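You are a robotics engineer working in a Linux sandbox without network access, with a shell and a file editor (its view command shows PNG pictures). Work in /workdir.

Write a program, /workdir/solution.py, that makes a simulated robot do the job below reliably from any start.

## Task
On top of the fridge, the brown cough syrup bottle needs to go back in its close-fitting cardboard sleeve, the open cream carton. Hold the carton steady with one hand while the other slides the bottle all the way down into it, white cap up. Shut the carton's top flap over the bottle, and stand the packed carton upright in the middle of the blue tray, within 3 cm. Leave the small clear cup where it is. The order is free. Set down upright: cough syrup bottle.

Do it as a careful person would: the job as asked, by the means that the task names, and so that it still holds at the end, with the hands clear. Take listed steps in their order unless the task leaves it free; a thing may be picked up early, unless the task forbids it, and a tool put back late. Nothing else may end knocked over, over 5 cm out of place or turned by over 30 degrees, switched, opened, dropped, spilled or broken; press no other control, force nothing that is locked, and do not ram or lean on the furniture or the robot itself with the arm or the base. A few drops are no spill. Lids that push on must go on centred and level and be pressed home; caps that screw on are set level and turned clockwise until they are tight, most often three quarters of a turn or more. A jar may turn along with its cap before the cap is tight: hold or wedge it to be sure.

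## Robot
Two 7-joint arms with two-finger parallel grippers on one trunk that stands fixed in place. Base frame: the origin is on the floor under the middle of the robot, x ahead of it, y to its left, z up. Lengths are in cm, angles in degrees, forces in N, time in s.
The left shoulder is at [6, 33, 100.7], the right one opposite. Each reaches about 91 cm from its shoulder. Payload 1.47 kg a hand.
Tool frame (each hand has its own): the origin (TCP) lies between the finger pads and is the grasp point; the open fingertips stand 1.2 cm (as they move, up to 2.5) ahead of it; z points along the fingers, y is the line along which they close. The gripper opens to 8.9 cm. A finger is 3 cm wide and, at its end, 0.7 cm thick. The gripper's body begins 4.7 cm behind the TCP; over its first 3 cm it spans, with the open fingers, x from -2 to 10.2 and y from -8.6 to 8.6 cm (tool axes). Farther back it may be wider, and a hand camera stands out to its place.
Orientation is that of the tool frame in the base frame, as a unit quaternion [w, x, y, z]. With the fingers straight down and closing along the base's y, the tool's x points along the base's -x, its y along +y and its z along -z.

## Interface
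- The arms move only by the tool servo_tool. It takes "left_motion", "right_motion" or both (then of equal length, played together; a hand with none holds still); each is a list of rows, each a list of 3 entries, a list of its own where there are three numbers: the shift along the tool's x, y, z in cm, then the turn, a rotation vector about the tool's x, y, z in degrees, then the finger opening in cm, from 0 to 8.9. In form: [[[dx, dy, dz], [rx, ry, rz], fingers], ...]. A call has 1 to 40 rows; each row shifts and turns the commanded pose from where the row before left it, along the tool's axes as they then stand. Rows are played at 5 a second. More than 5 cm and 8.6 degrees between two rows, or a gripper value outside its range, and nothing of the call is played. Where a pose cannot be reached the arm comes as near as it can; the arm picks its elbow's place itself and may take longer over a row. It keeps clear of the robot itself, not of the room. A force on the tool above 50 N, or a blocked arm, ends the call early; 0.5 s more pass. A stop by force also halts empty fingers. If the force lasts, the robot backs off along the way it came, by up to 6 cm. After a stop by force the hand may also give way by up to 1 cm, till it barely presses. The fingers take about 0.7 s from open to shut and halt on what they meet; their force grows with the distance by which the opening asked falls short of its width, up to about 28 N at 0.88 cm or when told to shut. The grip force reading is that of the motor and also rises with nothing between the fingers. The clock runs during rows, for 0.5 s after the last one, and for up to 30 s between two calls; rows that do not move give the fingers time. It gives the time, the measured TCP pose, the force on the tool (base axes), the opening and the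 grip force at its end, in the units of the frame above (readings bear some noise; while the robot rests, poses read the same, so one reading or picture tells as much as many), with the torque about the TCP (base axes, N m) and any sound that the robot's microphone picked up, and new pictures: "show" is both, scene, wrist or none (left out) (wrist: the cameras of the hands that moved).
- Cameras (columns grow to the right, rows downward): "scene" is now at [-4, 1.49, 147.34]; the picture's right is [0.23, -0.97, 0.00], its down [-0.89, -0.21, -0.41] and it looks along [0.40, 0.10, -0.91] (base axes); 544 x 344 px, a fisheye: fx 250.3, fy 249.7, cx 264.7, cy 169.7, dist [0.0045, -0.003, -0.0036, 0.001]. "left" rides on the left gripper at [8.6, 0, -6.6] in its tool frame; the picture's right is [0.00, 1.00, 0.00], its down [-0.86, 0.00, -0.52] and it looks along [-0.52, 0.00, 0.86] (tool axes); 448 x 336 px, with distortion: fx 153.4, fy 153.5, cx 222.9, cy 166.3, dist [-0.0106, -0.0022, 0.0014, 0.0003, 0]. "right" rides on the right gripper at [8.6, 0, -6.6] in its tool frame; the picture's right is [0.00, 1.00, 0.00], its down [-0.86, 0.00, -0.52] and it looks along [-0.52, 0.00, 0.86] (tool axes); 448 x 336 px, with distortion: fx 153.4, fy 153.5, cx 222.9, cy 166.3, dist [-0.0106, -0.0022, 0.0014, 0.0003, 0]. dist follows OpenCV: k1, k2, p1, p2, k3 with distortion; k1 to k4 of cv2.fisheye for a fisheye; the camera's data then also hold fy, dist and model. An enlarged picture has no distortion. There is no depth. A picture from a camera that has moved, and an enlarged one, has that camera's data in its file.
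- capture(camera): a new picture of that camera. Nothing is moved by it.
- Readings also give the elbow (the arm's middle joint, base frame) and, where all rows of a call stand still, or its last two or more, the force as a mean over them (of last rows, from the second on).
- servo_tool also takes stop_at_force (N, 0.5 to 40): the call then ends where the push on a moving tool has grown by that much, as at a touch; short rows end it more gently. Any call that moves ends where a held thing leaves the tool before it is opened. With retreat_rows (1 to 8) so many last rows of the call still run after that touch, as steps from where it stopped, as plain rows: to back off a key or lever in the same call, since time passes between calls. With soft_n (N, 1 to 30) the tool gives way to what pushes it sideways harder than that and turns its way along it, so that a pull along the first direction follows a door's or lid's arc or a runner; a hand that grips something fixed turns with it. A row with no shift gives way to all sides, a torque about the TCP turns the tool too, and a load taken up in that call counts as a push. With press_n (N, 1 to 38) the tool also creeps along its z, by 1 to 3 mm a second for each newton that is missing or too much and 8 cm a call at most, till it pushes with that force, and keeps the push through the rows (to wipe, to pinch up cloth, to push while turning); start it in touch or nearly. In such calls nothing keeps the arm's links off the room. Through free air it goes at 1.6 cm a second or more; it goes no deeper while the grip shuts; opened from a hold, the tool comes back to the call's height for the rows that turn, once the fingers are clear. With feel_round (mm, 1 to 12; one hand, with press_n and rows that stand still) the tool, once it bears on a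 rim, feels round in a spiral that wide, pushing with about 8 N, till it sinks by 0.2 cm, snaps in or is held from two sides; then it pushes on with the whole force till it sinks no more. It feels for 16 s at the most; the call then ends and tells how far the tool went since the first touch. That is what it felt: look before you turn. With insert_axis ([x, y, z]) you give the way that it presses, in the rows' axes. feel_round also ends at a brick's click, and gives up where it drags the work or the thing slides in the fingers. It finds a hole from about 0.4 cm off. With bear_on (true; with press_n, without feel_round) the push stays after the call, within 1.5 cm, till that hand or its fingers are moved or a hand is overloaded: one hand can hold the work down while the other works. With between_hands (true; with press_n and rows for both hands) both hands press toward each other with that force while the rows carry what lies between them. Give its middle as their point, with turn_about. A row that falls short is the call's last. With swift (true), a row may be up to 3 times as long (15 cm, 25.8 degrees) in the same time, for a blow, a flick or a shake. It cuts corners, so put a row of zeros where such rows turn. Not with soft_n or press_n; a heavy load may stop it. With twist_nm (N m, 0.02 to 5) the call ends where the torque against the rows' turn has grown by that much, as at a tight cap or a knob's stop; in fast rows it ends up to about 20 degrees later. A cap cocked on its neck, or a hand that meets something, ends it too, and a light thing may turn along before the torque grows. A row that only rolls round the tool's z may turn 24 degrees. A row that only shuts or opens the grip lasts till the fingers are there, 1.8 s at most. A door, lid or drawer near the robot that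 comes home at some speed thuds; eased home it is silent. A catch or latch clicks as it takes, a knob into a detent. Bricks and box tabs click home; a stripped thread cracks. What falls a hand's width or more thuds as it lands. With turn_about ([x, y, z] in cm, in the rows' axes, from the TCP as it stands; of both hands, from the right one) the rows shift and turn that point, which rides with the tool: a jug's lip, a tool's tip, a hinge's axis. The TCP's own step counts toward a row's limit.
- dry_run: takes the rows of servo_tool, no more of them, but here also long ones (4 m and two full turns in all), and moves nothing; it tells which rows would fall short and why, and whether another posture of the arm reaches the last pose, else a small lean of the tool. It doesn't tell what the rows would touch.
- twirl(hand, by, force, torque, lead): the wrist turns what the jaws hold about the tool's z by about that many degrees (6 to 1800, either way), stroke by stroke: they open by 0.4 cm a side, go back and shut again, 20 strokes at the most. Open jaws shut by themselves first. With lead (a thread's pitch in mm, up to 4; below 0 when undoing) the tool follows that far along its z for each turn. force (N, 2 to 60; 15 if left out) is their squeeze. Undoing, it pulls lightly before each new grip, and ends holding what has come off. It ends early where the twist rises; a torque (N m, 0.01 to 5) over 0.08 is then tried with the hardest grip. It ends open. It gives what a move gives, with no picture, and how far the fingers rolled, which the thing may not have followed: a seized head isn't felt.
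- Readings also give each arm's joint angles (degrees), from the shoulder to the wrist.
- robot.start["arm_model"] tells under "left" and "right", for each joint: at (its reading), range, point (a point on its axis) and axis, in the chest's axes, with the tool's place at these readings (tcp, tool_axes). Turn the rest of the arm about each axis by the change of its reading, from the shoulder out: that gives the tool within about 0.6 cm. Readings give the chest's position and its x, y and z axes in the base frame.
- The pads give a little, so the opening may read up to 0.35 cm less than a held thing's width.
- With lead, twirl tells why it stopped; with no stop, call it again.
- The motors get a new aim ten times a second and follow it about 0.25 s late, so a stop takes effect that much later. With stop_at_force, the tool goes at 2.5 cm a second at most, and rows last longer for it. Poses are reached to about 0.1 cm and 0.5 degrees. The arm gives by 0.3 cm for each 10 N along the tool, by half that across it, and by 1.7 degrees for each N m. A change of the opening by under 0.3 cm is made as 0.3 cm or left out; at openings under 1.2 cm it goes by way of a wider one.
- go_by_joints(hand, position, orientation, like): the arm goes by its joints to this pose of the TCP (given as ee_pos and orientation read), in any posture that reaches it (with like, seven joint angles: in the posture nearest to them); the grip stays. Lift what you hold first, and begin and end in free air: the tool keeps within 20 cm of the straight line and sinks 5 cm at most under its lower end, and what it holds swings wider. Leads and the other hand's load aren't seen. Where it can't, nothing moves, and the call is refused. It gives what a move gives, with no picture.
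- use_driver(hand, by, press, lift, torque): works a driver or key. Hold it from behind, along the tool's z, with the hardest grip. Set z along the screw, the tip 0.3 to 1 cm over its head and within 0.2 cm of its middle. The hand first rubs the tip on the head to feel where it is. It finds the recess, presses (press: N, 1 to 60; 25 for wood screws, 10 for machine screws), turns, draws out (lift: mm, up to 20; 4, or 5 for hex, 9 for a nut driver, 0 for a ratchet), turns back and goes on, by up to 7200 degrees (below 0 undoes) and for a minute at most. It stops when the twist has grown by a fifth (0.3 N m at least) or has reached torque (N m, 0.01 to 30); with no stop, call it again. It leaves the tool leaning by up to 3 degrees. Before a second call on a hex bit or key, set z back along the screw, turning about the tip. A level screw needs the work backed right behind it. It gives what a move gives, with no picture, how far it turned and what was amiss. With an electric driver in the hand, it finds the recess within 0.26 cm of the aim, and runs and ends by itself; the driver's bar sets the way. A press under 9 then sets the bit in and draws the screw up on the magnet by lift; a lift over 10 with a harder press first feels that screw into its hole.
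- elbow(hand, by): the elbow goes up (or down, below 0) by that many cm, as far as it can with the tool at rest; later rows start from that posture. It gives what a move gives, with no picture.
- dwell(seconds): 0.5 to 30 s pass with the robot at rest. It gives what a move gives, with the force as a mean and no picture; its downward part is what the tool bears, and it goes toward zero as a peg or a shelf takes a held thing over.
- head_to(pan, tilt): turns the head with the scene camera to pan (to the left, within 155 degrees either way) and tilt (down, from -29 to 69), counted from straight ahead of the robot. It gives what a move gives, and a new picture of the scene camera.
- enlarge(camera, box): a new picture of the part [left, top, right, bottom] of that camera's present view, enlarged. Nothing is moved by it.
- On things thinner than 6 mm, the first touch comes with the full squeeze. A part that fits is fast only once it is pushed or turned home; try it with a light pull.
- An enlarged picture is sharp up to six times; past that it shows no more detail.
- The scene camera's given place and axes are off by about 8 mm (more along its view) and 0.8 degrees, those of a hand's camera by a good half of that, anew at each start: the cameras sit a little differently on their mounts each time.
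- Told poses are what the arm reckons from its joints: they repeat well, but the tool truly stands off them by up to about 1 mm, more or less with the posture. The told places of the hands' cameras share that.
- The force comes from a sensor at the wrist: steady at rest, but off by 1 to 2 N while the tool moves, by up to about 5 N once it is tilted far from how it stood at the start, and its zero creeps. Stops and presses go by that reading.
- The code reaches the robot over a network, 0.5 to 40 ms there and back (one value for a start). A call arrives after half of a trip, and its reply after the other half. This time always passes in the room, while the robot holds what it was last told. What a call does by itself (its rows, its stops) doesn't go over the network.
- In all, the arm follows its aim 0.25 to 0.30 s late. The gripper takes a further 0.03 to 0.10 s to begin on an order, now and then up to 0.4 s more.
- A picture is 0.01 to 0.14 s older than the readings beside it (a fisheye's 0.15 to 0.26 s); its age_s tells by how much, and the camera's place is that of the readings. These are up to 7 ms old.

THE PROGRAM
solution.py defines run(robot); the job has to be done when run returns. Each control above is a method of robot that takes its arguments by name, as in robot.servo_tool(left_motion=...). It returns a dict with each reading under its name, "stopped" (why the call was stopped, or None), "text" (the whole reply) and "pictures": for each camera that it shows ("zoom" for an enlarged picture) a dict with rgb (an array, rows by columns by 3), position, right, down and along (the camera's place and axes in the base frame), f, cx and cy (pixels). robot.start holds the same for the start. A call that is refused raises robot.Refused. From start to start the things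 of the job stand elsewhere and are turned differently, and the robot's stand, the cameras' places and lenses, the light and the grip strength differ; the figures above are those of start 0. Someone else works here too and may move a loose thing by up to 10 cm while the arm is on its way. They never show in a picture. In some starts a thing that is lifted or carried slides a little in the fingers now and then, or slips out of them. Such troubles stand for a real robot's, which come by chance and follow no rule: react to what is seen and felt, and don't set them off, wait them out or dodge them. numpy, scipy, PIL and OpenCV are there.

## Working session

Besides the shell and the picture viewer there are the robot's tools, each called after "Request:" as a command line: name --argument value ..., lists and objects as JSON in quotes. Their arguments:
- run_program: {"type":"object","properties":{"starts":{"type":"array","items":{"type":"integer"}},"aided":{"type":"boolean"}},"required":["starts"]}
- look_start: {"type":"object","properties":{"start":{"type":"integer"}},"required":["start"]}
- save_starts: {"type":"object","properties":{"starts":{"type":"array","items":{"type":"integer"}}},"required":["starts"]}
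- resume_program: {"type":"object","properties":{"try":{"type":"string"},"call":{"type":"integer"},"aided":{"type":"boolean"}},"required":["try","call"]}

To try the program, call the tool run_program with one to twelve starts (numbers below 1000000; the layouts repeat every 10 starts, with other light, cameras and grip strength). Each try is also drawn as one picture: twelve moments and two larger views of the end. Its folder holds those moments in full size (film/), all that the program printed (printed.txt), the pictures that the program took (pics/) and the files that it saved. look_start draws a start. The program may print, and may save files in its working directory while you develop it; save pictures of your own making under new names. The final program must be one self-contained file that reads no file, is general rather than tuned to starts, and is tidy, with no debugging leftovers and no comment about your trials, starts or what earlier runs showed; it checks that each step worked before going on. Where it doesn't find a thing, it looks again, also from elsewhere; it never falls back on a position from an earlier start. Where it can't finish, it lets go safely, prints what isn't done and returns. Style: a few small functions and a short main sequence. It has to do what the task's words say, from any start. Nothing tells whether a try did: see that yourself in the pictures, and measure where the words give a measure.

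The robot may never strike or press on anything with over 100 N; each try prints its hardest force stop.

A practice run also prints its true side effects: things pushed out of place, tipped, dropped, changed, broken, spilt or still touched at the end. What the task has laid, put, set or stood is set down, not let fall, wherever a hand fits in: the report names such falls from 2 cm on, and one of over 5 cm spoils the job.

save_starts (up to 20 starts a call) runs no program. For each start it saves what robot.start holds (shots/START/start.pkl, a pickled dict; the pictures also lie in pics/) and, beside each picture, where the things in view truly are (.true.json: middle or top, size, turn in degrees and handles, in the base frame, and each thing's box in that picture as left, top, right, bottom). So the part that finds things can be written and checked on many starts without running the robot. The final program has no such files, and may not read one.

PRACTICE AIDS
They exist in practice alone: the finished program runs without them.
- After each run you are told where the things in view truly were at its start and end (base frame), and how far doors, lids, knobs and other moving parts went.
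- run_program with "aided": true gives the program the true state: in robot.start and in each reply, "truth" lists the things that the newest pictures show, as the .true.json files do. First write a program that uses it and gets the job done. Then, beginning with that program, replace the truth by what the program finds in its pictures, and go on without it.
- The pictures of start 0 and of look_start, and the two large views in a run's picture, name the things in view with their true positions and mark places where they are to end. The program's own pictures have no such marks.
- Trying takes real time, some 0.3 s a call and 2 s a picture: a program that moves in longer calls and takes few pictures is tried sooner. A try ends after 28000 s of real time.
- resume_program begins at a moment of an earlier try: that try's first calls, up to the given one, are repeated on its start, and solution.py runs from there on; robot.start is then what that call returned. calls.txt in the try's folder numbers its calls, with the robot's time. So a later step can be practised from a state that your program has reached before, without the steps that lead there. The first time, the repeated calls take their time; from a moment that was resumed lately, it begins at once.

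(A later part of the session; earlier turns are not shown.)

Request:
run_program --starts '[0,1,2,3,4,5,6,7,8,9]' --aided true

```text
start 0: the program ran to its end; ended at 4 s after 4 calls; force stops 0; side effects: none; picture: runs/002_start0/film.png
truly, at the start (base frame, cm): cough syrup bottle middle [47.6, 24.0, 89.8], turned 179.0 degrees; opened cough syrup carton middle [64.6, -22.9, 90.3], turned 29.0 degrees; opened cough syrup carton top [64.6, -22.9, 85.3], turned 29.0 degrees; cough syrup carton flap middle [62.8, -19.6, 97.6], turned to 125.0 degrees (shut 0.0, open 170.0); blue stock tray top [63.4, 0.6, 85.3], turned -33.0 degrees; lid middle [47.6, 24.0, 94.2], turned 179.0 degrees; dosing cup middle [55.0, 26.8, 87.1], turned -180.0 degrees; blue stock tray middle [63.4, 0.6, 87.5], turned -33.0 degrees
truly, at the end (base frame, cm): cough syrup bottle middle [47.6, 24.0, 89.8], turned 179.0 degrees; opened cough syrup carton middle [64.6, -22.9, 90.3], turned 29.0 degrees; opened cough syrup carton top [64.6, -22.9, 85.3], turned 29.0 degrees; cough syrup carton flap middle [62.8, -19.6, 97.6], turned to 125.0 degrees (shut 0.0, open 170.0); blue stock tray top [63.4, 0.6, 85.3], turned -33.0 degrees; lid middle [47.6, 24.0, 94.2], turned 179.0 degrees; dosing cup middle [55.0, 26.8, 87.1], turned -180.0 degrees
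truly, parts that move: cough syrup carton flap turns from 0 (shut) to 170 (open) degrees: 125 at the start, 125 to 125 on the way, 125 at the end
 0.0013, -1.    ,  0.    ]), 'down': array([-0.708 , -0.0009, -0.7062]), 'along': array([ 0.7062,  0.0009, -0.708 ]), 'f': 620.6, 'cx': 255.7, 'cy': 285.6, 'age_s': 0.173} (544, 544, 3)
[{'name': 'cough syrup bottle', 'centre': [47.6, 24.0, 89.8], 'size': [3.8, 3.8, 9.6], 'yaw': 179.0, 'tilt': 0, 'foot_top_z': [85.0, 94.6]}, {'name': 'opened cough syrup carton', 'centre': [64.6, -22.9, 90.3], 'size': [4.7, 4.7, 10.7], 'yaw': 29.0, 'tilt': 0, 'foot_top_z': [85.0, 95.7]}, {'name': 'opened cough syrup carton', 'top': [64.6, -22.9, 85.3], 'size': [4.2, 4.2], 'yaw': 29.0}, {'name': 'cough syrup carton flap', 'centre': [62.8, -19.6, 97.6], 'handles': [[62.2, -18.4, 99.6]], 'moves': 'turns', 'axis': [-0.88, -0.48, 0.0], 'pivot': [63.5, -20.8, 95.7], 'now': 125.0, 'shut_open': [0.0, 170.0]}, {'name': 'blue stock tray', 'top': [63.4, 0.6, 85.3], 'size': [17.0, 28.0], 'yaw': -33.0}, {'name': 'lid', 'centre': [47.6, 24.0, 94.2], 'size': [2.9, 2.9, 1.5], 'yaw': 179.0, 'tilt': 0, 'foot_top_z': [93.4, 94.9]}, {'name': 'dosing cup', 'centre': [55.0, 26.8, 87.1], 'size': [4.1, 4.0, 4.2], 'yaw': -180.0, 'tilt': 0, 'foot_top_z': [85.0, 89.2]}]
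{'stopped': None, 'text': 'left hand would fall short: row 1 (row 1: joint 7 at its end (1 is at the shoulder); short by 22.9 cm and 0.0 degrees; no clear posture reaches the last pose from here)', 'left hand would fall short': 'row 1 (row 1: joint 7 at its end (1 is at the shoulder); short by 22.9 cm and 0.0 degrees; no clear posture reaches the last pose from here)', 'truth': [{'name': 'cough syrup bottle', 'centre': [47.6, 24.0, 89.8], 'size': [3.8, 3.8, 9.6], 'yaw': 179.0, 'tilt': 0, 'foot_top_z': [85.0, 94.6]}, {'name': 'opened cough syrup carton', 'centre': [64.6, -22.9, 90.3], 'size': [4.7, 4.7, 10.7], 'yaw': 29.0, 'tilt': 0, 'foot_top_z': [85.0, 95.7]}, {'name': 'opened cough syrup carton', 'top': [64.6, -22.9, 85.3], 'size': [4.2, 4.2], 'yaw': 29.0}, {'name': 'cough syrup carton flap', 'centre': [62.8, -19.6, 97.6], 'handles': [[62.2, -18.4, 99.6]], 'moves': 'turns', 'axis': [-0.88, -0.48, 0.0], 'pivot': [63.5, -20.8, 95.7], 'now': 125.0, 'shut_open': [0.0, 170.0]}, {'name': 'blue stock tray', 'top': [63.4, 0.6, 85.3], 'size': [17.0, 28.0], 'yaw': -33.0}, {'name': 'lid', 'centre': [47.6, 24.0, 94.2], 'size': [2.9, 2.9, 1.5], 'yaw': 179.0, 'tilt': 0, 'foot_top_z': [93.4, 94.9]}, {'name': 'dosing cup', 'centre': [55.0, 26.8, 87.1], 'size': [4.1, 4.0, 4.2], 'yaw': -180.0, 'tilt': 0, 'foot_top_z': [85.0, 89.2]}], 'pictures': {}}

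start 1: the program ran to its end; ended at 4 s after 4 calls; force stops 0; side effects: none; picture: runs/002_start1/film.png
truly, at the start (base frame, cm): cough syrup bottle middle [51.7, 18.2, 89.8], turned -138.0 degrees; opened cough syrup carton middle [48.6, 5.4, 90.3], turned 96.0 degrees; opened cough syrup carton top [48.6, 5.4, 85.3], turned 96.0 degrees; cough syrup carton flap middle [44.9, 5.0, 97.6], turned to 125.0 degrees (shut 0.0, open 170.0); blue stock tray top [72.7, 16.5, 85.3], turned -74.0 degrees; lid middle [51.7, 18.2, 94.2], turned -138.0 degrees; dosing cup middle [50.0, 26.0, 87.1], turned -180.0 degrees
truly, at the end (base frame, cm): cough syrup bottle middle [51.7, 18.2, 89.8], turned -138.0 degrees; opened cough syrup carton middle [48.6, 5.4, 90.3], turned 96.0 degrees; opened cough syrup carton top [48.6, 5.4, 85.3], turned 96.0 degrees; cough syrup carton flap middle [44.9, 5.0, 97.6], turned to 125.0 degrees (shut 0.0, open 170.0); blue stock tray top [72.7, 16.5, 85.3], turned -74.0 degrees; lid middle [51.7, 18.2, 94.2], turned -138.0 degrees; dosing cup middle [50.0, 26.0, 87.1], turned -180.0 degrees
truly, parts that move: cough syrup carton flap turns from 0 (shut) to 170 (open) degrees: 125 at the start, 125 to 125 on the way, 125 at the end
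([ 4.e-04, -1.e+00,  0.e+00]), 'down': array([-7.082e-01, -3.000e-04, -7.060e-01]), 'along': array([ 7.060e-01,  3.000e-04, -7.082e-01]), 'f': 620.6, 'cx': 255.7, 'cy': 285.6, 'age_s': 0.2} (544, 544, 3)
[{'name': 'cough syrup bottle', 'centre': [51.7, 18.2, 89.8], 'size': [3.8, 3.8, 9.6], 'yaw': -138.0, 'tilt': 0, 'foot_top_z': [85.0, 94.6]}, {'name': 'opened cough syrup carton', 'centre': [48.6, 5.4, 90.3], 'size': [4.7, 4.7, 10.7], 'yaw': 96.0, 'tilt': 0, 'foot_top_z': [85.0, 95.7]}, {'name': 'opened cough syrup carton', 'top': [48.6, 5.4, 85.3], 'size': [4.2, 4.2], 'yaw': 96.0}, {'name': 'cough syrup carton flap', 'centre': [44.9, 5.0, 97.6], 'handles': [[43.5, 4.9, 99.6]], 'moves': 'turns', 'axis': [0.1, -0.99, 0.0], 'pivot': [46.3, 5.2, 95.7], 'now': 125.0, 'shut_open': [0.0, 170.0]}, {'name': 'blue stock tray', 'top': [72.7, 16.5, 85.3], 'size': [17.0, 28.0], 'yaw': -74.0}, {'name': 'lid', 'centre': [51.7, 18.2, 94.2], 'size': [2.9, 2.9, 1.5], 'yaw': -138.0, 'tilt': 0, 'foot_top_z': [93.4, 94.9]}, {'name': 'dosing cup', 'centre': [50.0, 26.0, 87.1], 'size': [4.1, 4.0, 4.2], 'yaw': -180.0, 'tilt': 0, 'foot_top_z': [85.0, 89.2]}]
{'stopped': None, 'text': 'left hand would fall short: row 1 (row 1: joint 7 at its end (1 is at the shoulder); short by 22.9 cm and 0.0 degrees; no clear posture reaches the last pose from here)', 'left hand would fall short': 'row 1 (row 1: joint 7 at its end (1 is at the shoulder); short by 22.9 cm and 0.0 degrees; no clear posture reaches the last pose from here)', 'truth': [{'name': 'cough syrup bottle', 'centre': [51.7, 18.2, 89.8], 'size': [3.8, 3.8, 9.6], 'yaw': -138.0, 'tilt': 0, 'foot_top_z': [85.0, 94.6]}, {'name': 'opened cough syrup carton', 'centre': [48.6, 5.4, 90.3], 'size': [4.7, 4.7, 10.7], 'yaw': 96.0, 'tilt': 0, 'foot_top_z':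 [85.0, 95.7]}, {'name': 'opened cough syrup carton', 'top': [48.6, 5.4, 85.3], 'size': [4.2, 4.2], 'yaw': 96.0}, {'name': 'cough syrup carton flap', 'centre': [44.9, 5.0, 97.6], 'handles': [[43.5, 4.9, 99.6]], 'moves': 'turns', 'axis': [0.1, -0.99, 0.0], 'pivot': [46.3, 5.2, 95.7], 'now': 125.0, 'shut_open': [0.0, 170.0]}, {'name': 'blue stock tray', 'top': [72.7, 16.5, 85.3], 'size': [17.0, 28.0], 'yaw': -74.0}, {'name': 'lid', 'centre': [51.7, 18.2, 94.2], 'size': [2.9, 2.9, 1.5], 'yaw': -138.0, 'tilt': 0, 'foot_top_z': [93.4, 94.9]}, {'name': 'dosing cup', 'centre': [50.0, 26.0, 87.1], 'size': [4.1, 4.0, 4.2], 'yaw': -180.0, 'tilt': 0, 'foot_top_z': [85.0, 89.2]}], 'pictures': {}}

start 2: the program ran to its end; ended at 4 s after 4 calls; force stops 0; side effects: none; picture: runs/002_start2/film.png
truly, at the start (base frame, cm): cough syrup bottle middle [62.3, 7.9, 89.8], turned -168.0 degrees; opened cough syrup carton middle [40.6, -19.8, 90.3], turned -159.0 degrees; opened cough syrup carton top [40.6, -19.8, 85.3], turned -159.0 degrees; cough syrup carton flap middle [42.0, -23.3, 97.6], turned to 125.0 degrees (shut 0.0, open 170.0); blue stock tray top [74.4, -16.8, 85.3], turned -87.0 degrees; lid middle [62.3, 7.9, 94.2], turned -168.0 degrees; dosing cup middle [50.0, 7.4, 87.1], turned -180.0 degrees
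truly, at the end (base frame, cm): cough syrup bottle middle [62.3, 7.9, 89.8], turned -168.0 degrees; opened cough syrup carton middle [40.6, -19.8, 90.3], turned -159.0 degrees; opened cough syrup carton top [40.6, -19.8, 85.3], turned -159.0 degrees; cough syrup carton flap middle [42.0, -23.3, 97.6], turned to 125.0 degrees (shut 0.0, open 170.0); blue stock tray top [74.4, -16.8, 85.3], turned -87.0 degrees
truly, parts that move: cough syrup carton flap turns from 0 (shut) to 170 (open) degrees: 125 at the start, 125 to 125 on the way, 125 at the end
 carton', 'top': [40.6, -19.8, 85.3], 'size': [4.2, 4.2], 'yaw': -159.0}, {'name': 'cough syrup carton flap', 'centre': [42.0, -23.3, 97.6], 'handles': [[42.4, -24.5, 99.6]], 'moves': 'turns', 'axis': [0.93, 0.36, 0.0], 'pivot': [41.5, -22.0, 95.7], 'now': 125.0, 'shut_open': [0.0, 170.0]}, {'name': 'blue stock tray', 'top': [74.4, -16.8, 85.3], 'size': [17.0, 28.0], 'yaw': -87.0}]
2.48 times; it has an f, cx and cy of its own
{'position': array([-1.3300e+00, -1.0000e-02,  1.5017e+02]), 'right': array([-0.0012, -1.    ,  0.    ]), 'down': array([-0.707 ,  0.0009, -0.7072]), 'along': array([ 0.7072, -0.0009, -0.707 ]), 'f': 620.6, 'cx': 255.7, 'cy': 285.6, 'age_s': 0.155} (544, 544, 3)
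[{'name': 'cough syrup bottle', 'centre': [62.3, 7.9, 89.8], 'size': [3.8, 3.8, 9.6], 'yaw': -168.0, 'tilt': 0, 'foot_top_z': [85.0, 94.6]}, {'name': 'opened cough syrup carton', 'centre': [40.6, -19.8, 90.3], 'size': [4.7, 4.7, 10.7], 'yaw': -159.0, 'tilt': 0, 'foot_top_z': [85.0, 95.7]}, {'name': 'opened cough syrup carton', 'top': [40.6, -19.8, 85.3], 'size': [4.2, 4.2], 'yaw': -159.0}, {'name': 'cough syrup carton flap', 'centre': [42.0, -23.3, 97.6], 'handles': [[42.4, -24.5, 99.6]], 'moves': 'turns', 'axis': [0.93, 0.36, 0.0], 'pivot': [41.5, -22.0, 95.7], 'now': 125.0, 'shut_open': [0.0, 170.0]}, {'name': 'blue stock tray', 'top': [74.4, -16.8, 85.3], 'size': [17.0, 28.0], 'yaw': -87.0}]
{'stopped': None, 'text': 'left hand would fall short: row 1 (row 1: joint 7 at its end (1 is at the shoulder); short by 22.9 cm and 0.0 degrees; no clear posture reaches the last pose from here)', 'left hand would fall short': 'row 1 (row 1: joint 7 at its end (1 is at the shoulder); short by 22.9 cm and 0.0 degrees; no clear posture reaches the last pose from here)', 'truth': [{'name': 'cough syrup bottle', 'centre': [62.3, 7.9, 89.8], 'size': [3.8, 3.8, 9.6], 'yaw': -168.0, 'tilt': 0, 'foot_top_z': [85.0, 94.6]}, {'name': 'opened cough syrup carton', 'centre': [40.6, -19.8, 90.3], 'size': [4.7, 4.7, 10.7], 'yaw': -159.0, 'tilt': 0, 'foot_top_z': [85.0, 95.7]}, {'name': 'opened cough syrup carton', 'top': [40.6, -19.8, 85.3], 'size': [4.2, 4.2], 'yaw': -159.0}, {'name': 'cough syrup carton flap', 'centre': [42.0, -23.3, 97.6], 'handles': [[42.4, -24.5, 99.6]], 'moves': 'turns', 'axis': [0.93, 0.36, 0.0], 'pivot': [41.5, -22.0, 95.7], 'now': 125.0, 'shut_open': [0.0, 170.0]}, {'name': 'blue stock tray', 'top': [74.4, -16.8, 85.3], 'size': [17.0, 28.0], 'yaw': -87.0}], 'pictures':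 {}}

start 3: the program ran to its end; ended at 4 s after 4 calls; force stops 0; side effects: none; picture: runs/002_start3/film.png
truly, at the start (base frame, cm): cough syrup bottle middle [63.3, 26.4, 89.8], turned 177.0 degrees; opened cough syrup carton middle [57.4, -12.3, 90.3], turned -63.0 degrees; opened cough syrup carton top [57.4, -12.3, 85.3], turned -63.0 degrees; cough syrup carton flap middle [60.7, -10.5, 97.6], turned to 125.0 degrees (shut 0.0, open 170.0); blue stock tray top [75.4, 6.9, 85.3], turned 70.0 degrees
truly, at the end (base frame, cm): cough syrup bottle middle [63.3, 26.4, 89.8], turned 177.0 degrees; opened cough syrup carton middle [57.4, -12.3, 90.3], turned -63.0 degrees; opened cough syrup carton top [57.4, -12.3, 85.3], turned -63.0 degrees; cough syrup carton flap middle [60.7, -10.5, 97.6], turned to 125.0 degrees (shut 0.0, open 170.0); blue stock tray top [75.4, 6.9, 85.3], turned 70.0 degrees; lid middle [63.3, 26.4, 94.2], turned 177.0 degrees
truly, parts that move: cough syrup carton flap turns from 0 (shut) to 170 (open) degrees: 125 at the start, 125 to 125 on the way, 125 at the end
 85.3], 'size': [17.0, 28.0], 'yaw': 70.0}, {'name': 'lid', 'centre': [63.3, 26.4, 94.2], 'size': [2.9, 2.9, 1.5], 'yaw': 177.0, 'tilt': 0, 'foot_top_z': [93.4, 94.9]}]
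2.48 times; it has an f, cx and cy of its own
{'position': array([-1.3300e+00, -1.0000e-02,  1.5016e+02]), 'right': array([-6.e-04, -1.e+00,  0.e+00]), 'down': array([-7.069e-01,  4.000e-04, -7.073e-01]), 'along': array([ 7.073e-01, -4.000e-04, -7.069e-01]), 'f': 620.6, 'cx': 255.7, 'cy': 285.6, 'age_s': 0.213} (544, 544, 3)
[{'name': 'cough syrup bottle', 'centre': [63.3, 26.4, 89.8], 'size': [3.8, 3.8, 9.6], 'yaw': 177.0, 'tilt': 0, 'foot_top_z': [85.0, 94.6]}, {'name': 'opened cough syrup carton', 'centre': [57.4, -12.3, 90.3], 'size': [4.7, 4.7, 10.7], 'yaw': -63.0, 'tilt': 0, 'foot_top_z': [85.0, 95.7]}, {'name': 'opened cough syrup carton', 'top': [57.4, -12.3, 85.3], 'size': [4.2, 4.2], 'yaw': -63.0}, {'name': 'cough syrup carton flap', 'centre': [60.7, -10.5, 97.6], 'handles': [[61.9, -9.9, 99.6]], 'moves': 'turns', 'axis': [-0.46, 0.89, 0.0], 'pivot': [59.5, -11.2, 95.7], 'now': 125.0, 'shut_open': [0.0, 170.0]}, {'name': 'blue stock tray', 'top': [75.4, 6.9, 85.3], 'size': [17.0, 28.0], 'yaw': 70.0}, {'name': 'lid', 'centre': [63.3, 26.4, 94.2], 'size': [2.9, 2.9, 1.5], 'yaw': 177.0, 'tilt': 0, 'foot_top_z': [93.4, 94.9]}]
{'stopped': None, 'text': 'left hand would fall short: row 1 (row 1: the arm is stretched; short by 22.6 cm and 0.0 degrees; no clear posture reaches the last pose from here)', 'left hand would fall short': 'row 1 (row 1: the arm is stretched; short by 22.6 cm and 0.0 degrees; no clear posture reaches the last pose from here)', 'truth': [{'name': 'cough syrup bottle', 'centre': [63.3, 26.4, 89.8], 'size': [3.8, 3.8, 9.6], 'yaw': 177.0, 'tilt': 0, 'foot_top_z': [85.0, 94.6]}, {'name': 'opened cough syrup carton', 'centre': [57.4, -12.3, 90.3], 'size': [4.7, 4.7, 10.7], 'yaw': -63.0, 'tilt': 0, 'foot_top_z': [85.0, 95.7]}, {'name': 'opened cough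 syrup carton', 'top': [57.4, -12.3, 85.3], 'size': [4.2, 4.2], 'yaw': -63.0}, {'name': 'cough syrup carton flap', 'centre': [60.7, -10.5, 97.6], 'handles': [[61.9, -9.9, 99.6]], 'moves': 'turns', 'axis': [-0.46, 0.89, 0.0], 'pivot': [59.5, -11.2, 95.7], 'now': 125.0, 'shut_open': [0.0, 170.0]}, {'name': 'blue stock tray', 'top': [75.4, 6.9, 85.3], 'size': [17.0, 28.0], 'yaw': 70.0}, {'name': 'lid', 'centre': [63.3, 26.4, 94.2], 'size': [2.9, 2.9, 1.5], 'yaw': 177.0, 'tilt': 0, 'foot_top_z': [93.4, 94.9]}], 'pictures': {}}

start 4: the program ran to its end; ended at 4 s after 4 calls; force stops 0; side effects: none; picture: runs/002_start4/film.png
truly, at the start (base frame, cm): cough syrup bottle middle [50.5, -0.2, 89.8], turned -32.0 degrees; opened cough syrup carton middle [61.6, -22.0, 90.3], turned 92.0 degrees; opened cough syrup carton top [61.6, -22.0, 85.3], turned 92.0 degrees; cough syrup carton flap middle [57.9, -22.1, 97.6], turned to 125.0 degrees (shut 0.0, open 170.0); blue stock tray top [83.4, 9.2, 85.3], turned -166.0 degrees; lid middle [50.5, -0.2, 94.2], turned -32.0 degrees; dosing cup middle [62.9, 22.0, 87.1], turned -180.0 degrees
truly, at the end (base frame, cm): cough syrup bottle middle [50.5, -0.2, 89.8], turned -32.0 degrees; opened cough syrup carton middle [61.6, -22.0, 90.3], turned 92.0 degrees; opened cough syrup carton top [61.6, -22.0, 85.3], turned 92.0 degrees; cough syrup carton flap middle [57.9, -22.1, 97.6], turned to 125.0 degrees (shut 0.0, open 170.0); blue stock tray top [83.4, 9.2, 85.3], turned -166.0 degrees
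truly, parts that move: cough syrup carton flap turns from 0 (shut) to 170 (open) degrees: 125 at the start, 125 to 125 on the way, 125 at the end
on', 'top': [61.6, -22.0, 85.3], 'size': [4.2, 4.2], 'yaw': 92.0}, {'name': 'cough syrup carton flap', 'centre': [57.9, -22.1, 97.6], 'handles': [[56.5, -22.2, 99.6]], 'moves': 'turns', 'axis': [0.04, -1.0, 0.0], 'pivot': [59.3, -22.1, 95.7], 'now': 125.0, 'shut_open': [0.0, 170.0]}, {'name': 'blue stock tray', 'top': [83.4, 9.2, 85.3], 'size': [17.0, 28.0], 'yaw': -166.0}]
2.48 times; it has an f, cx and cy of its own
{'position': array([-1.3200e+00, -1.0000e-02,  1.5018e+02]), 'right': array([-7.e-04, -1.e+00,  0.e+00]), 'down': array([-7.059e-01,  5.000e-04, -7.083e-01]), 'along': array([ 7.083e-01, -5.000e-04, -7.059e-01]), 'f': 620.6, 'cx': 255.7, 'cy': 285.6, 'age_s': 0.195} (544, 544, 3)
[{'name': 'cough syrup bottle', 'centre': [50.5, -0.2, 89.8], 'size': [3.8, 3.8, 9.6], 'yaw': -32.0, 'tilt': 0, 'foot_top_z': [85.0, 94.6]}, {'name': 'opened cough syrup carton', 'centre': [61.6, -22.0, 90.3], 'size': [4.7, 4.7, 10.7], 'yaw': 92.0, 'tilt': 0, 'foot_top_z': [85.0, 95.7]}, {'name': 'opened cough syrup carton', 'top': [61.6, -22.0, 85.3], 'size': [4.2, 4.2], 'yaw': 92.0}, {'name': 'cough syrup carton flap', 'centre': [57.9, -22.1, 97.6], 'handles': [[56.5, -22.2, 99.6]], 'moves': 'turns', 'axis': [0.04, -1.0, 0.0], 'pivot': [59.3, -22.1, 95.7], 'now': 125.0, 'shut_open': [0.0, 170.0]}, {'name': 'blue stock tray', 'top': [83.4, 9.2, 85.3], 'size': [17.0, 28.0], 'yaw': -166.0}]
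{'stopped': None, 'text': 'left hand would fall short: row 1 (row 1: joint 7 at its end (1 is at the shoulder); short by 22.9 cm and 0.0 degrees; no clear posture reaches the last pose from here)', 'left hand would fall short': 'row 1 (row 1: joint 7 at its end (1 is at the shoulder); short by 22.9 cm and 0.0 degrees; no clear posture reaches the last pose from here)', 'truth': [{'name': 'cough syrup bottle', 'centre': [50.5, -0.2, 89.8], 'size': [3.8, 3.8, 9.6], 'yaw': -32.0, 'tilt': 0, 'foot_top_z': [85.0, 94.6]}, {'name': 'opened cough syrup carton', 'centre': [61.6, -22.0, 90.3], 'size': [4.7, 4.7, 10.7], 'yaw': 92.0, 'tilt': 0, 'foot_top_z': [85.0, 95.7]}, {'name': 'opened cough syrup carton', 'top': [61.6, -22.0, 85.3], 'size': [4.2, 4.2], 'yaw': 92.0}, {'name': 'cough syrup carton flap', 'centre': [57.9, -22.1, 97.6], 'handles': [[56.5, -22.2, 99.6]], 'moves': 'turns', 'axis': [0.04, -1.0, 0.0], 'pivot': [59.3, -22.1, 95.7], 'now': 125.0, 'shut_open': [0.0, 170.0]}, {'name': 'blue stock tray', 'top': [83.4, 9.2, 85.3], 'size': [17.0, 28.0], 'yaw': -166.0}], 'pictures': {}}

start 5: the program ran to its end; ended at 4 s after 4 calls; force stops 0; side effects: none; picture: runs/002_start5/film.png
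truly, at the start (base frame, cm): cough syrup bottle middle [61.0, 20.9, 89.8], turned 6.0 degrees; opened cough syrup carton middle [42.2, -16.6, 90.3], turned 155.0 degrees; opened cough syrup carton top [42.2, -16.6, 85.3], turned 155.0 degrees; cough syrup carton flap middle [40.6, -20.0, 97.6], turned to 125.0 degrees (shut 0.0, open 170.0); blue stock tray top [61.9, -8.3, 85.3], turned -11.0 degrees; lid middle [61.0, 20.9, 94.2], turned 6.0 degrees; dosing cup middle [51.9, 22.0, 87.1], turned -180.0 degrees; blue stock tray middle [61.9, -8.3, 87.5], turned -11.0 degrees
truly, at the end (base frame, cm): cough syrup bottle middle [61.0, 20.9, 89.8], turned 6.0 degrees; opened cough syrup carton middle [42.2, -16.6, 90.3], turned 155.0 degrees; opened cough syrup carton top [42.2, -16.6, 85.3], turned 155.0 degrees; cough syrup carton flap middle [40.6, -20.0, 97.6], turned to 125.0 degrees (shut 0.0, open 170.0); blue stock tray top [61.9, -8.3, 85.3], turned -11.0 degrees; dosing cup middle [51.9, 22.0, 87.1], turned -180.0 degrees; lid middle [61.0, 20.9, 94.2], turned 6.0 degrees
truly, parts that move: cough syrup carton flap turns from 0 (shut) to 170 (open) degrees: 125 at the start, 125 to 125 on the way, 125 at the end
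e+00,  0.e+00]), 'down': array([-7.079e-01, -4.000e-04, -7.064e-01]), 'along': array([ 7.064e-01,  4.000e-04, -7.079e-01]), 'f': 620.6, 'cx': 255.7, 'cy': 285.6, 'age_s': 0.167} (544, 544, 3)
[{'name': 'cough syrup bottle', 'centre': [61.0, 20.9, 89.8], 'size': [3.8, 3.8, 9.6], 'yaw': 6.0, 'tilt': 0, 'foot_top_z': [85.0, 94.6]}, {'name': 'opened cough syrup carton', 'centre': [42.2, -16.6, 90.3], 'size': [4.7, 4.7, 10.7], 'yaw': 155.0, 'tilt': 0, 'foot_top_z': [85.0, 95.7]}, {'name': 'opened cough syrup carton', 'top': [42.2, -16.6, 85.3], 'size': [4.2, 4.2], 'yaw': 155.0}, {'name': 'cough syrup carton flap', 'centre': [40.6, -20.0, 97.6], 'handles': [[40.0, -21.2, 99.6]], 'moves': 'turns', 'axis': [0.9, -0.43, 0.0], 'pivot': [41.2, -18.7, 95.7], 'now': 125.0, 'shut_open': [0.0, 170.0]}, {'name': 'blue stock tray', 'top': [61.9, -8.3, 85.3], 'size': [17.0, 28.0], 'yaw': -11.0}, {'name': 'dosing cup', 'centre': [51.9, 22.0, 87.1], 'size': [4.1, 4.0, 4.2], 'yaw': -180.0, 'tilt': 0, 'foot_top_z': [85.0, 89.2]}, {'name': 'lid', 'centre': [61.0, 20.9, 94.2], 'size': [2.9, 2.9, 1.5], 'yaw': 6.0, 'tilt': 0, 'foot_top_z': [93.4, 94.9]}]
{'stopped': None, 'text': 'left hand would fall short: row 1 (row 1: joint 7 at its end (1 is at the shoulder); short by 22.9 cm and 0.0 degrees; no clear posture reaches the last pose from here)', 'left hand would fall short': 'row 1 (row 1: joint 7 at its end (1 is at the shoulder); short by 22.9 cm and 0.0 degrees; no clear posture reaches the last pose from here)', 'truth': [{'name': 'cough syrup bottle', 'centre': [61.0, 20.9, 89.8], 'size': [3.8, 3.8, 9.6], 'yaw': 6.0, 'tilt': 0, 'foot_top_z': [85.0, 94.6]}, {'name': 'opened cough syrup carton', 'centre': [42.2, -16.6, 90.3], 'size': [4.7, 4.7, 10.7], 'yaw': 155.0, 'tilt': 0, 'foot_top_z':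 [85.0, 95.7]}, {'name': 'opened cough syrup carton', 'top': [42.2, -16.6, 85.3], 'size': [4.2, 4.2], 'yaw': 155.0}, {'name': 'cough syrup carton flap', 'centre': [40.6, -20.0, 97.6], 'handles': [[40.0, -21.2, 99.6]], 'moves': 'turns', 'axis': [0.9, -0.43, 0.0], 'pivot': [41.2, -18.7, 95.7], 'now': 125.0, 'shut_open': [0.0, 170.0]}, {'name': 'blue stock tray', 'top': [61.9, -8.3, 85.3], 'size': [17.0, 28.0], 'yaw': -11.0}, {'name': 'dosing cup', 'centre': [51.9, 22.0, 87.1], 'size': [4.1, 4.0, 4.2], 'yaw': -180.0, 'tilt': 0, 'foot_top_z': [85.0, 89.2]}, {'name': 'lid', 'centre': [61.0, 20.9, 94.2], 'size': [2.9, 2.9, 1.5], 'yaw': 6.0, 'tilt': 0, 'foot_top_z': [93.4, 94.9]}], 'pictures': {}}

start 6: the program ran to its end; ended at 4 s after 4 calls; force stops 0; side effects: none; picture: runs/002_start6/film.png
truly, at the start (base frame, cm): cough syrup bottle middle [47.8, 25.4, 89.8], turned 146.0 degrees; opened cough syrup carton middle [52.8, -10.0, 90.3], turned -89.0 degrees; opened cough syrup carton top [52.8, -10.0, 85.3], turned -89.0 degrees; cough syrup carton flap middle [56.6, -9.9, 97.6], turned to 125.0 degrees (shut 0.0, open 170.0); blue stock tray top [72.8, -2.4, 85.3], turned 1.0 degrees; lid middle [47.8, 25.4, 94.2], turned 146.0 degrees; dosing cup middle [50.0, 16.4, 87.1], turned -180.0 degrees
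truly, at the end (base frame, cm): cough syrup bottle middle [47.8, 25.4, 89.8], turned 146.0 degrees; opened cough syrup carton middle [52.8, -10.0, 90.3], turned -89.0 degrees; opened cough syrup carton top [52.8, -10.0, 85.3], turned -89.0 degrees; cough syrup carton flap middle [56.6, -9.9, 97.6], turned to 125.0 degrees (shut 0.0, open 170.0); blue stock tray top [72.8, -2.4, 85.3], turned 1.0 degrees; lid middle [47.8, 25.4, 94.2], turned 146.0 degrees; dosing cup middle [50.0, 16.4, 87.1], turned -180.0 degrees
truly, parts that move: cough syrup carton flap turns from 0 (shut) to 170 (open) degrees: 125 at the start, 125 to 125 on the way, 125 at the end
 array([-0.0011, -1.    ,  0.    ]), 'down': array([-0.7077,  0.0008, -0.7065]), 'along': array([ 0.7065, -0.0008, -0.7077]), 'f': 620.6, 'cx': 255.7, 'cy': 285.6, 'age_s': 0.211} (544, 544, 3)
[{'name': 'cough syrup bottle', 'centre': [47.8, 25.4, 89.8], 'size': [3.8, 3.8, 9.6], 'yaw': 146.0, 'tilt': 0, 'foot_top_z': [85.0, 94.6]}, {'name': 'opened cough syrup carton', 'centre': [52.8, -10.0, 90.3], 'size': [4.7, 4.7, 10.7], 'yaw': -89.0, 'tilt': 0, 'foot_top_z': [85.0, 95.7]}, {'name': 'opened cough syrup carton', 'top': [52.8, -10.0, 85.3], 'size': [4.2, 4.2], 'yaw': -89.0}, {'name': 'cough syrup carton flap', 'centre': [56.6, -9.9, 97.6], 'handles': [[57.9, -9.9, 99.6]], 'moves': 'turns', 'axis': [-0.02, 1.0, 0.0], 'pivot': [55.2, -9.9, 95.7], 'now': 125.0, 'shut_open': [0.0, 170.0]}, {'name': 'blue stock tray', 'top': [72.8, -2.4, 85.3], 'size': [17.0, 28.0], 'yaw': 1.0}, {'name': 'lid', 'centre': [47.8, 25.4, 94.2], 'size': [2.9, 2.9, 1.5], 'yaw': 146.0, 'tilt': 0, 'foot_top_z': [93.4, 94.9]}, {'name': 'dosing cup', 'centre': [50.0, 16.4, 87.1], 'size': [4.1, 4.0, 4.2], 'yaw': -180.0, 'tilt': 0, 'foot_top_z':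 [85.0, 89.2]}]
{'stopped': None, 'text': 'left hand would fall short: row 1 (row 1: joint 7 at its end (1 is at the shoulder); short by 22.9 cm and 0.0 degrees; no clear posture reaches the last pose from here)', 'left hand would fall short': 'row 1 (row 1: joint 7 at its end (1 is at the shoulder); short by 22.9 cm and 0.0 degrees; no clear posture reaches the last pose from here)', 'truth': [{'name': 'cough syrup bottle', 'centre': [47.8, 25.4, 89.8], 'size': [3.8, 3.8, 9.6], 'yaw': 146.0, 'tilt': 0, 'foot_top_z': [85.0, 94.6]}, {'name': 'opened cough syrup carton', 'centre': [52.8, -10.0, 90.3], 'size': [4.7, 4.7, 10.7], 'yaw': -89.0, 'tilt': 0, 'foot_top_z': [85.0, 95.7]}, {'name': 'opened cough syrup carton', 'top': [52.8, -10.0, 85.3], 'size': [4.2, 4.2], 'yaw': -89.0}, {'name': 'cough syrup carton flap', 'centre': [56.6, -9.9, 97.6], 'handles': [[57.9, -9.9, 99.6]], 'moves': 'turns', 'axis': [-0.02, 1.0, 0.0], 'pivot': [55.2, -9.9, 95.7], 'now': 125.0, 'shut_open': [0.0, 170.0]}, {'name': 'blue stock tray', 'top': [72.8, -2.4, 85.3], 'size': [17.0, 28.0], 'yaw': 1.0}, {'name': 'lid', 'centre': [47.8, 25.4, 94.2], 'size': [2.9, 2.9, 1.5], 'yaw': 146.0, 'tilt': 0, 'foot_top_z': [93.4, 94.9]}, {'name': 'dosing cup', 'centre': [50.0, 16.4, 87.1], 'size': [4.1, 4.0, 4.2], 'yaw': -180.0, 'tilt': 0, 'foot_top_z': [85.0, 89.2]}], 'pictures': {}}

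start 7: the program ran to its end; ended at 4 s after 4 calls; force stops 0; side effects: none; picture: runs/002_start7/film.png
truly, at the start (base frame, cm): cough syrup bottle middle [49.2, -2.7, 89.8], turned -83.0 degrees; opened cough syrup carton middle [70.7, -17.9, 90.3], turned 27.0 degrees; opened cough syrup carton top [70.7, -17.9, 85.3], turned 27.0 degrees; cough syrup carton flap middle [69.0, -14.5, 97.6], turned to 125.0 degrees (shut 0.0, open 170.0); blue stock tray top [80.4, 2.0, 85.3], turned -180.0 degrees; lid middle [49.2, -2.7, 94.2], turned -83.0 degrees; dosing cup middle [63.4, 22.0, 87.1], turned -180.0 degrees
truly, at the end (base frame, cm): cough syrup bottle middle [49.2, -2.7, 89.8], turned -83.0 degrees; opened cough syrup carton middle [70.7, -17.9, 90.3], turned 27.0 degrees; opened cough syrup carton top [70.7, -17.9, 85.3], turned 27.0 degrees; cough syrup carton flap middle [69.0, -14.5, 97.6], turned to 125.0 degrees (shut 0.0, open 170.0); blue stock tray top [80.4, 2.0, 85.3], turned -180.0 degrees
truly, parts that move: cough syrup carton flap turns from 0 (shut) to 170 (open) degrees: 125 at the start, 125 to 125 on the way, 125 at the end
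yrup carton', 'top': [70.7, -17.9, 85.3], 'size': [4.2, 4.2], 'yaw': 27.0}, {'name': 'cough syrup carton flap', 'centre': [69.0, -14.5, 97.6], 'handles': [[68.4, -13.4, 99.6]], 'moves': 'turns', 'axis': [-0.89, -0.46, 0.0], 'pivot': [69.6, -15.8, 95.7], 'now': 125.0, 'shut_open': [0.0, 170.0]}, {'name': 'blue stock tray', 'top': [80.4, 2.0, 85.3], 'size': [17.0, 28.0], 'yaw': -180.0}]
2.48 times; it has an f, cx and cy of its own
{'position': array([ -1.32,  -0.  , 150.17]), 'right': array([ 2.e-04, -1.e+00,  0.e+00]), 'down': array([-7.067e-01, -2.000e-04, -7.075e-01]), 'along': array([ 7.075e-01,  2.000e-04, -7.067e-01]), 'f': 620.6, 'cx': 255.7, 'cy': 285.6, 'age_s': 0.198} (544, 544, 3)
[{'name': 'cough syrup bottle', 'centre': [49.2, -2.7, 89.8], 'size': [3.8, 3.8, 9.6], 'yaw': -83.0, 'tilt': 0, 'foot_top_z': [85.0, 94.6]}, {'name': 'opened cough syrup carton', 'centre': [70.7, -17.9, 90.3], 'size': [4.7, 4.7, 10.7], 'yaw': 27.0, 'tilt': 0, 'foot_top_z': [85.0, 95.7]}, {'name': 'opened cough syrup carton', 'top': [70.7, -17.9, 85.3], 'size': [4.2, 4.2], 'yaw': 27.0}, {'name': 'cough syrup carton flap', 'centre': [69.0, -14.5, 97.6], 'handles': [[68.4, -13.4, 99.6]], 'moves': 'turns', 'axis': [-0.89, -0.46, 0.0], 'pivot': [69.6, -15.8, 95.7], 'now': 125.0, 'shut_open': [0.0, 170.0]}, {'name': 'blue stock tray', 'top': [80.4, 2.0, 85.3], 'size': [17.0, 28.0], 'yaw': -180.0}]
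{'stopped': None, 'text': 'left hand would fall short: row 1 (row 1: joint 7 at its end (1 is at the shoulder); short by 22.8 cm and 0.0 degrees; no clear posture reaches the last pose from here)', 'left hand would fall short': 'row 1 (row 1: joint 7 at its end (1 is at the shoulder); short by 22.8 cm and 0.0 degrees; no clear posture reaches the last pose from here)', 'truth': [{'name': 'cough syrup bottle', 'centre': [49.2, -2.7, 89.8], 'size': [3.8, 3.8, 9.6], 'yaw': -83.0, 'tilt': 0, 'foot_top_z': [85.0, 94.6]}, {'name': 'opened cough syrup carton', 'centre': [70.7, -17.9, 90.3], 'size': [4.7, 4.7, 10.7], 'yaw': 27.0, 'tilt': 0, 'foot_top_z': [85.0, 95.7]}, {'name': 'opened cough syrup carton', 'top': [70.7, -17.9, 85.3], 'size': [4.2, 4.2], 'yaw': 27.0}, {'name': 'cough syrup carton flap', 'centre': [69.0, -14.5, 97.6], 'handles': [[68.4, -13.4, 99.6]], 'moves': 'turns', 'axis': [-0.89, -0.46, 0.0], 'pivot': [69.6, -15.8, 95.7], 'now': 125.0, 'shut_open': [0.0, 170.0]}, {'name': 'blue stock tray', 'top': [80.4, 2.0, 85.3], 'size': [17.0, 28.0], 'yaw': -180.0}], 'pictures': {}}

start 8: the program ran to its end; ended at 4 s after 4 calls; force stops 0; side effects: none; picture: runs/002_start8/film.png
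truly, at the start (base frame, cm): cough syrup bottle middle [45.1, 13.5, 89.8], turned -114.0 degrees; opened cough syrup carton middle [49.6, -13.8, 90.3], turned 126.0 degrees; opened cough syrup carton top [49.6, -13.8, 85.3], turned 126.0 degrees; cough syrup carton flap middle [46.6, -16.0, 97.6], turned to 125.0 degrees (shut 0.0, open 170.0); blue stock tray top [76.4, 3.1, 85.3], turned 86.0 degrees; lid middle [45.1, 13.5, 94.2], turned -114.0 degrees; dosing cup middle [55.0, 7.8, 87.1], turned -180.0 degrees
truly, at the end (base frame, cm): cough syrup bottle middle [45.1, 13.5, 89.8], turned -114.0 degrees; opened cough syrup carton middle [49.6, -13.8, 90.3], turned 126.0 degrees; opened cough syrup carton top [49.6, -13.8, 85.3], turned 126.0 degrees; cough syrup carton flap middle [46.6, -16.0, 97.6], turned to 125.0 degrees (shut 0.0, open 170.0); blue stock tray top [76.4, 3.1, 85.3], turned 86.0 degrees; lid middle [45.1, 13.5, 94.2], turned -114.0 degrees
truly, parts that move: cough syrup carton flap turns from 0 (shut) to 170 (open) degrees: 125 at the start, 125 to 125 on the way, 125 at the end
': 86.0}, {'name': 'lid', 'centre': [45.1, 13.5, 94.2], 'size': [2.9, 2.9, 1.5], 'yaw': -114.0, 'tilt': 0, 'foot_top_z': [93.4, 94.9]}]
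2.48 times; it has an f, cx and cy of its own
{'position': array([ -1.33,  -0.  , 150.16]), 'right': array([ 1.e-04, -1.e+00,  0.e+00]), 'down': array([-7.074e-01, -1.000e-04, -7.069e-01]), 'along': array([ 7.069e-01,  1.000e-04, -7.074e-01]), 'f': 620.6, 'cx': 255.7, 'cy': 285.6, 'age_s': 0.203} (544, 544, 3)
[{'name': 'cough syrup bottle', 'centre': [45.1, 13.5, 89.8], 'size': [3.8, 3.8, 9.6], 'yaw': -114.0, 'tilt': 0, 'foot_top_z': [85.0, 94.6]}, {'name': 'opened cough syrup carton', 'centre': [49.6, -13.8, 90.3], 'size': [4.7, 4.7, 10.7], 'yaw': 126.0, 'tilt': 0, 'foot_top_z': [85.0, 95.7]}, {'name': 'opened cough syrup carton', 'top': [49.6, -13.8, 85.3], 'size': [4.2, 4.2], 'yaw': 126.0}, {'name': 'cough syrup carton flap', 'centre': [46.6, -16.0, 97.6], 'handles': [[45.5, -16.8, 99.6]], 'moves': 'turns', 'axis': [0.59, -0.81, 0.0], 'pivot': [47.7, -15.2, 95.7], 'now': 125.0, 'shut_open': [0.0, 170.0]}, {'name': 'blue stock tray', 'top': [76.4, 3.1, 85.3], 'size': [17.0, 28.0], 'yaw': 86.0}, {'name': 'lid', 'centre': [45.1, 13.5, 94.2], 'size': [2.9, 2.9, 1.5], 'yaw': -114.0, 'tilt': 0, 'foot_top_z': [93.4, 94.9]}]
{'stopped': None, 'text': 'left hand would fall short: row 1 (row 1: joint 7 at its end (1 is at the shoulder); short by 22.9 cm and 0.0 degrees; no clear posture reaches the last pose from here)', 'left hand would fall short': 'row 1 (row 1: joint 7 at its end (1 is at the shoulder); short by 22.9 cm and 0.0 degrees; no clear posture reaches the last pose from here)', 'truth': [{'name': 'cough syrup bottle', 'centre': [45.1, 13.5, 89.8], 'size': [3.8, 3.8, 9.6], 'yaw': -114.0, 'tilt': 0, 'foot_top_z': [85.0, 94.6]}, {'name': 'opened cough syrup carton', 'centre': [49.6, -13.8, 90.3], 'size': [4.7, 4.7, 10.7], 'yaw': 126.0, 'tilt': 0, 'foot_top_z': [85.0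, 95.7]}, {'name': 'opened cough syrup carton', 'top': [49.6, -13.8, 85.3], 'size': [4.2, 4.2], 'yaw': 126.0}, {'name': 'cough syrup carton flap', 'centre': [46.6, -16.0, 97.6], 'handles': [[45.5, -16.8, 99.6]], 'moves': 'turns', 'axis': [0.59, -0.81, 0.0], 'pivot': [47.7, -15.2, 95.7], 'now': 125.0, 'shut_open': [0.0, 170.0]}, {'name': 'blue stock tray', 'top': [76.4, 3.1, 85.3], 'size': [17.0, 28.0], 'yaw': 86.0}, {'name': 'lid', 'centre': [45.1, 13.5, 94.2], 'size': [2.9, 2.9, 1.5], 'yaw': -114.0, 'tilt': 0, 'foot_top_z': [93.4, 94.9]}], 'pictures': {}}

start 9: the program ran to its end; ended at 5 s after 4 calls; force stops 0; side effects: none; picture: runs/002_start9/film.png
truly, at the start (base frame, cm): cough syrup bottle middle [83.7, 21.2, 89.8], turned -129.0 degrees; opened cough syrup carton middle [65.6, 10.9, 90.3], turned 54.0 degrees; opened cough syrup carton top [65.6, 10.9, 85.3], turned 54.0 degrees; cough syrup carton flap middle [62.6, 13.1, 97.6], turned to 125.0 degrees (shut 0.0, open 170.0); blue stock tray top [81.4, -2.9, 85.3], turned -176.0 degrees; blue stock tray middle [81.4, -2.9, 87.5], turned -176.0 degrees; dosing cup middle [66.2, 22.0, 87.1], turned -180.0 degrees
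truly, at the end (base frame, cm): cough syrup bottle middle [83.7, 21.2, 89.8], turned -129.0 degrees; opened cough syrup carton middle [65.6, 10.9, 90.3], turned 54.0 degrees; opened cough syrup carton top [65.6, 10.9, 85.3], turned 54.0 degrees; cough syrup carton flap middle [62.6, 13.1, 97.6], turned to 125.0 degrees (shut 0.0, open 170.0); blue stock tray top [81.4, -2.9, 85.3], turned -176.0 degrees
truly, parts that move: cough syrup carton flap turns from 0 (shut) to 170 (open) degrees: 125 at the start, 125 to 125 on the way, 125 at the end
pened cough syrup carton', 'top': [65.6, 10.9, 85.3], 'size': [4.2, 4.2], 'yaw': 54.0}, {'name': 'cough syrup carton flap', 'centre': [62.6, 13.1, 97.6], 'handles': [[61.5, 13.9, 99.6]], 'moves': 'turns', 'axis': [-0.59, -0.81, 0.0], 'pivot': [63.7, 12.3, 95.7], 'now': 125.0, 'shut_open': [0.0, 170.0]}, {'name': 'blue stock tray', 'top': [81.4, -2.9, 85.3], 'size': [17.0, 28.0], 'yaw': -176.0}]
2.48 times; it has an f, cx and cy of its own
{'position': array([-1.3300e+00, -1.0000e-02,  1.5017e+02]), 'right': array([-0.0011, -1.    ,  0.    ]), 'down': array([-0.7067,  0.0008, -0.7075]), 'along': array([ 0.7075, -0.0008, -0.7067]), 'f': 620.6, 'cx': 255.7, 'cy': 285.6, 'age_s': 0.19} (544, 544, 3)
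[{'name': 'cough syrup bottle', 'centre': [83.7, 21.2, 89.8], 'size': [3.8, 3.8, 9.6], 'yaw': -129.0, 'tilt': 0, 'foot_top_z': [85.0, 94.6]}, {'name': 'opened cough syrup carton', 'centre': [65.6, 10.9, 90.3], 'size': [4.7, 4.7, 10.7], 'yaw': 54.0, 'tilt': 0, 'foot_top_z': [85.0, 95.7]}, {'name': 'opened cough syrup carton', 'top': [65.6, 10.9, 85.3], 'size': [4.2, 4.2], 'yaw': 54.0}, {'name': 'cough syrup carton flap', 'centre': [62.6, 13.1, 97.6], 'handles': [[61.5, 13.9, 99.6]], 'moves': 'turns', 'axis': [-0.59, -0.81, 0.0], 'pivot': [63.7, 12.3, 95.7], 'now': 125.0, 'shut_open': [0.0, 170.0]}, {'name': 'blue stock tray', 'top': [81.4, -2.9, 85.3], 'size': [17.0, 28.0], 'yaw': -176.0}]
{'stopped': None, 'text': 'left hand would fall short: row 1 (row 1: joint 7 at its end (1 is at the shoulder); short by 22.9 cm and 0.0 degrees; no clear posture reaches the last pose from here)', 'left hand would fall short': 'row 1 (row 1: joint 7 at its end (1 is at the shoulder); short by 22.9 cm and 0.0 degrees; no clear posture reaches the last pose from here)', 'truth': [{'name': 'cough syrup bottle', 'centre': [83.7, 21.2, 89.8], 'size': [3.8, 3.8, 9.6], 'yaw': -129.0, 'tilt': 0, 'foot_top_z': [85.0, 94.6]}, {'name': 'opened cough syrup carton', 'centre': [65.6, 10.9, 90.3], 'size': [4.7, 4.7, 10.7], 'yaw': 54.0, 'tilt': 0, 'foot_top_z': [85.0, 95.7]}, {'name': 'opened cough syrup carton', 'top': [65.6, 10.9, 85.3], 'size': [4.2, 4.2], 'yaw': 54.0}, {'name': 'cough syrup carton flap', 'centre': [62.6, 13.1, 97.6], 'handles': [[61.5, 13.9, 99.6]], 'moves': 'turns', 'axis': [-0.59, -0.81, 0.0], 'pivot': [63.7, 12.3, 95.7], 'now': 125.0, 'shut_open': [0.0, 170.0]}, {'name': 'blue stock tray', 'top': [81.4, -2.9, 85.3], 'size': [17.0, 28.0], 'yaw': -176.0}], 'pictures': {}}
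```

```bash
cd /workdir; ls runs/002_start0 runs/002_start0/*/; cat runs/002_start0/calls.txt; head -c 2500 runs/002_start0/printed.txt; python3 -c "
from PIL import Image
import glob
W=Image.new('RGB',(544*3,408*2))
for k,i in enumerate([0,2,3,6,8,9]):
    f=sorted(glob.glob(f'runs/002_start{i}/pics/*zoom.png'))[0]
    W.paste(Image.open(f).crop((0,68,544,476)),((k%3)*544,(k//3)*408))
W.save('pics/m_z.png')
"
```

```text
runs/002_start0:
calls.txt
film
film.png
pics
printed.txt
solution.py

runs/002_start0/film/:
00_0s.png
01_0s.png
02_0s.png
03_4s.png
04_4s.png
05_4s.png
06_4s.png
07_4s.png
08_4s.png
09_4s.png
10_4s.png
11_4s.png

runs/002_start0/pics/:
000_left.json
000_left.png
000_right.json
000_right.png
000_scene.json
000_scene.png
002_scene.json
002_scene.png
003_zoom.json
003_zoom.png
1 3.0 s servo_tool
2 4.2 s head_to
3 4.2 s enlarge
4 4.3 s dry_run
clock: 3.0
left_ee_pos: [35.06, 41.94, 117.99]
left_orientation: [0.001, -0.001, 1.0, -0.002]
left_force: [0.0, 0.0, -0.1]
left_torque: [0.0, 0.0, 0.0]
left_grip_width: 8.87
left_grip_force: 0.0
left_joint angles: [51.8, -43.8, -36.3, 106.5, -25.5, 109.1, -165.0]
left_elbow: [-2.2, 48.5, 124.81]
right_ee_pos: [34.9, -42.08, 118.02]
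right_orientation: [0.0, 0.0, 1.0, 0.001]
right_force: [0.0, 0.1, 0.2]
right_torque: [-0.01, 0.0, 0.01]
right_grip_width: 8.87
right_grip_force: 0.0
right_joint angles: [58.9, -47.7, -37.7, 106.0, -29.2, 112.2, -160.4]
right_elbow: [-1.0, -50.8, 123.5]
left joints allow a turn about the tool's z of: [60.0, -360.0]
right joints allow a turn about the tool's z of: [360.0, -60.0]
chest position: [-0.01, -0.01, 100.7]
chest axes: [[1.0, 0.0, 0.0], [0.0, 1.0, 0.0], [0.0, 0.0, 1.0]]
head pan, tilt: [13.5, 65.9]
clock: 4.2
left_ee_pos: [35.05, 41.96, 118.0]
left_orientation: [0.001, -0.001, 1.0, -0.001]
left_force: [-0.2, -0.1, -0.2]
left_torque: [0.01, -0.02, -0.01]
left_grip_width: 8.87
left_grip_force: 0.1
left_joint angles: [51.7, -43.8, -36.2, 106.6, -25.6, 109.1, -165.0]
left_elbow: [-2.2, 48.41, 124.82]
right_ee_pos: [34.95, -42.05, 118.04]
right_orientation: [0.0, 0.0, 1.0, -0.001]
right_force: [0.0, 0.3, 0.1]
right_torque: [-0.04, -0.01, 0.01]
right_grip_width: 8.87
right_grip_force: 0.1
right_joint angles: [59.0, -47.6, -37.6, 105.9, -29.2, 112.2, -160.4]
right_elbow: [-1.0, -50.8, 123.5]
chest position: [-0.01, -0.01, 100.7]
chest axes: [[1.0, 0.0, 0.0], [0.0, 1.0, 0.0], [0.0, 0.0, 1.0]]
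head pan, tilt: [0.1, 45.1]
[{'name': 'cough syrup bottle', 'centre': [47.6, 24.0, 89.8], 'size': [3.8, 3.8, 9.6], 'yaw': 179.0, 'tilt': 0, 'foot_top_z': [85.0, 94.6]}, {'name': 'opened cough syrup carton', 'centre': [64.6, -22.9, 90.3], 'size': [4.7, 4.7, 10.7], 'yaw': 29.0, 'tilt': 0, 'foot_top_z': [85.0, 95.7]}, {'name': 'opened cough syrup carton', 'top': [64.6, -22.9, 85.3], 'size': [4.2, 4.2], 'yaw': 29.0}, {'name': 'cough syrup carton flap', 'centre': [62.8, -19.6, 97.6], 'handles': [[62.2, -18.4, 99.6]], 'moves': 'turns', 'axis': [-0.88, -0.48, 0.0], 'pivot': [63.5, -20.8, 95.7], 'now': 125.0, 'shut_open': [0.0, 170.0]}, {'name': 'blue stock tray', 'top': [63.4, 0.6, 85.3], 'size': [17.0, 28.0], 'yaw': -33.0}, {'name': 'lid', 'centre': [47.6, 24.0, 94.2], 'size': [2.9, 2.9, 1.5], 'yaw': 179.0, 'tilt': 0, 'foot_top_z': [93.4, 94.9]}, {'name': 'dosing cup', 'centre': [55.0, 26.8, 87.1], 'size': [4.1, 4.0, 4.2], 'yaw': -180.0, 'tilt': 0
```

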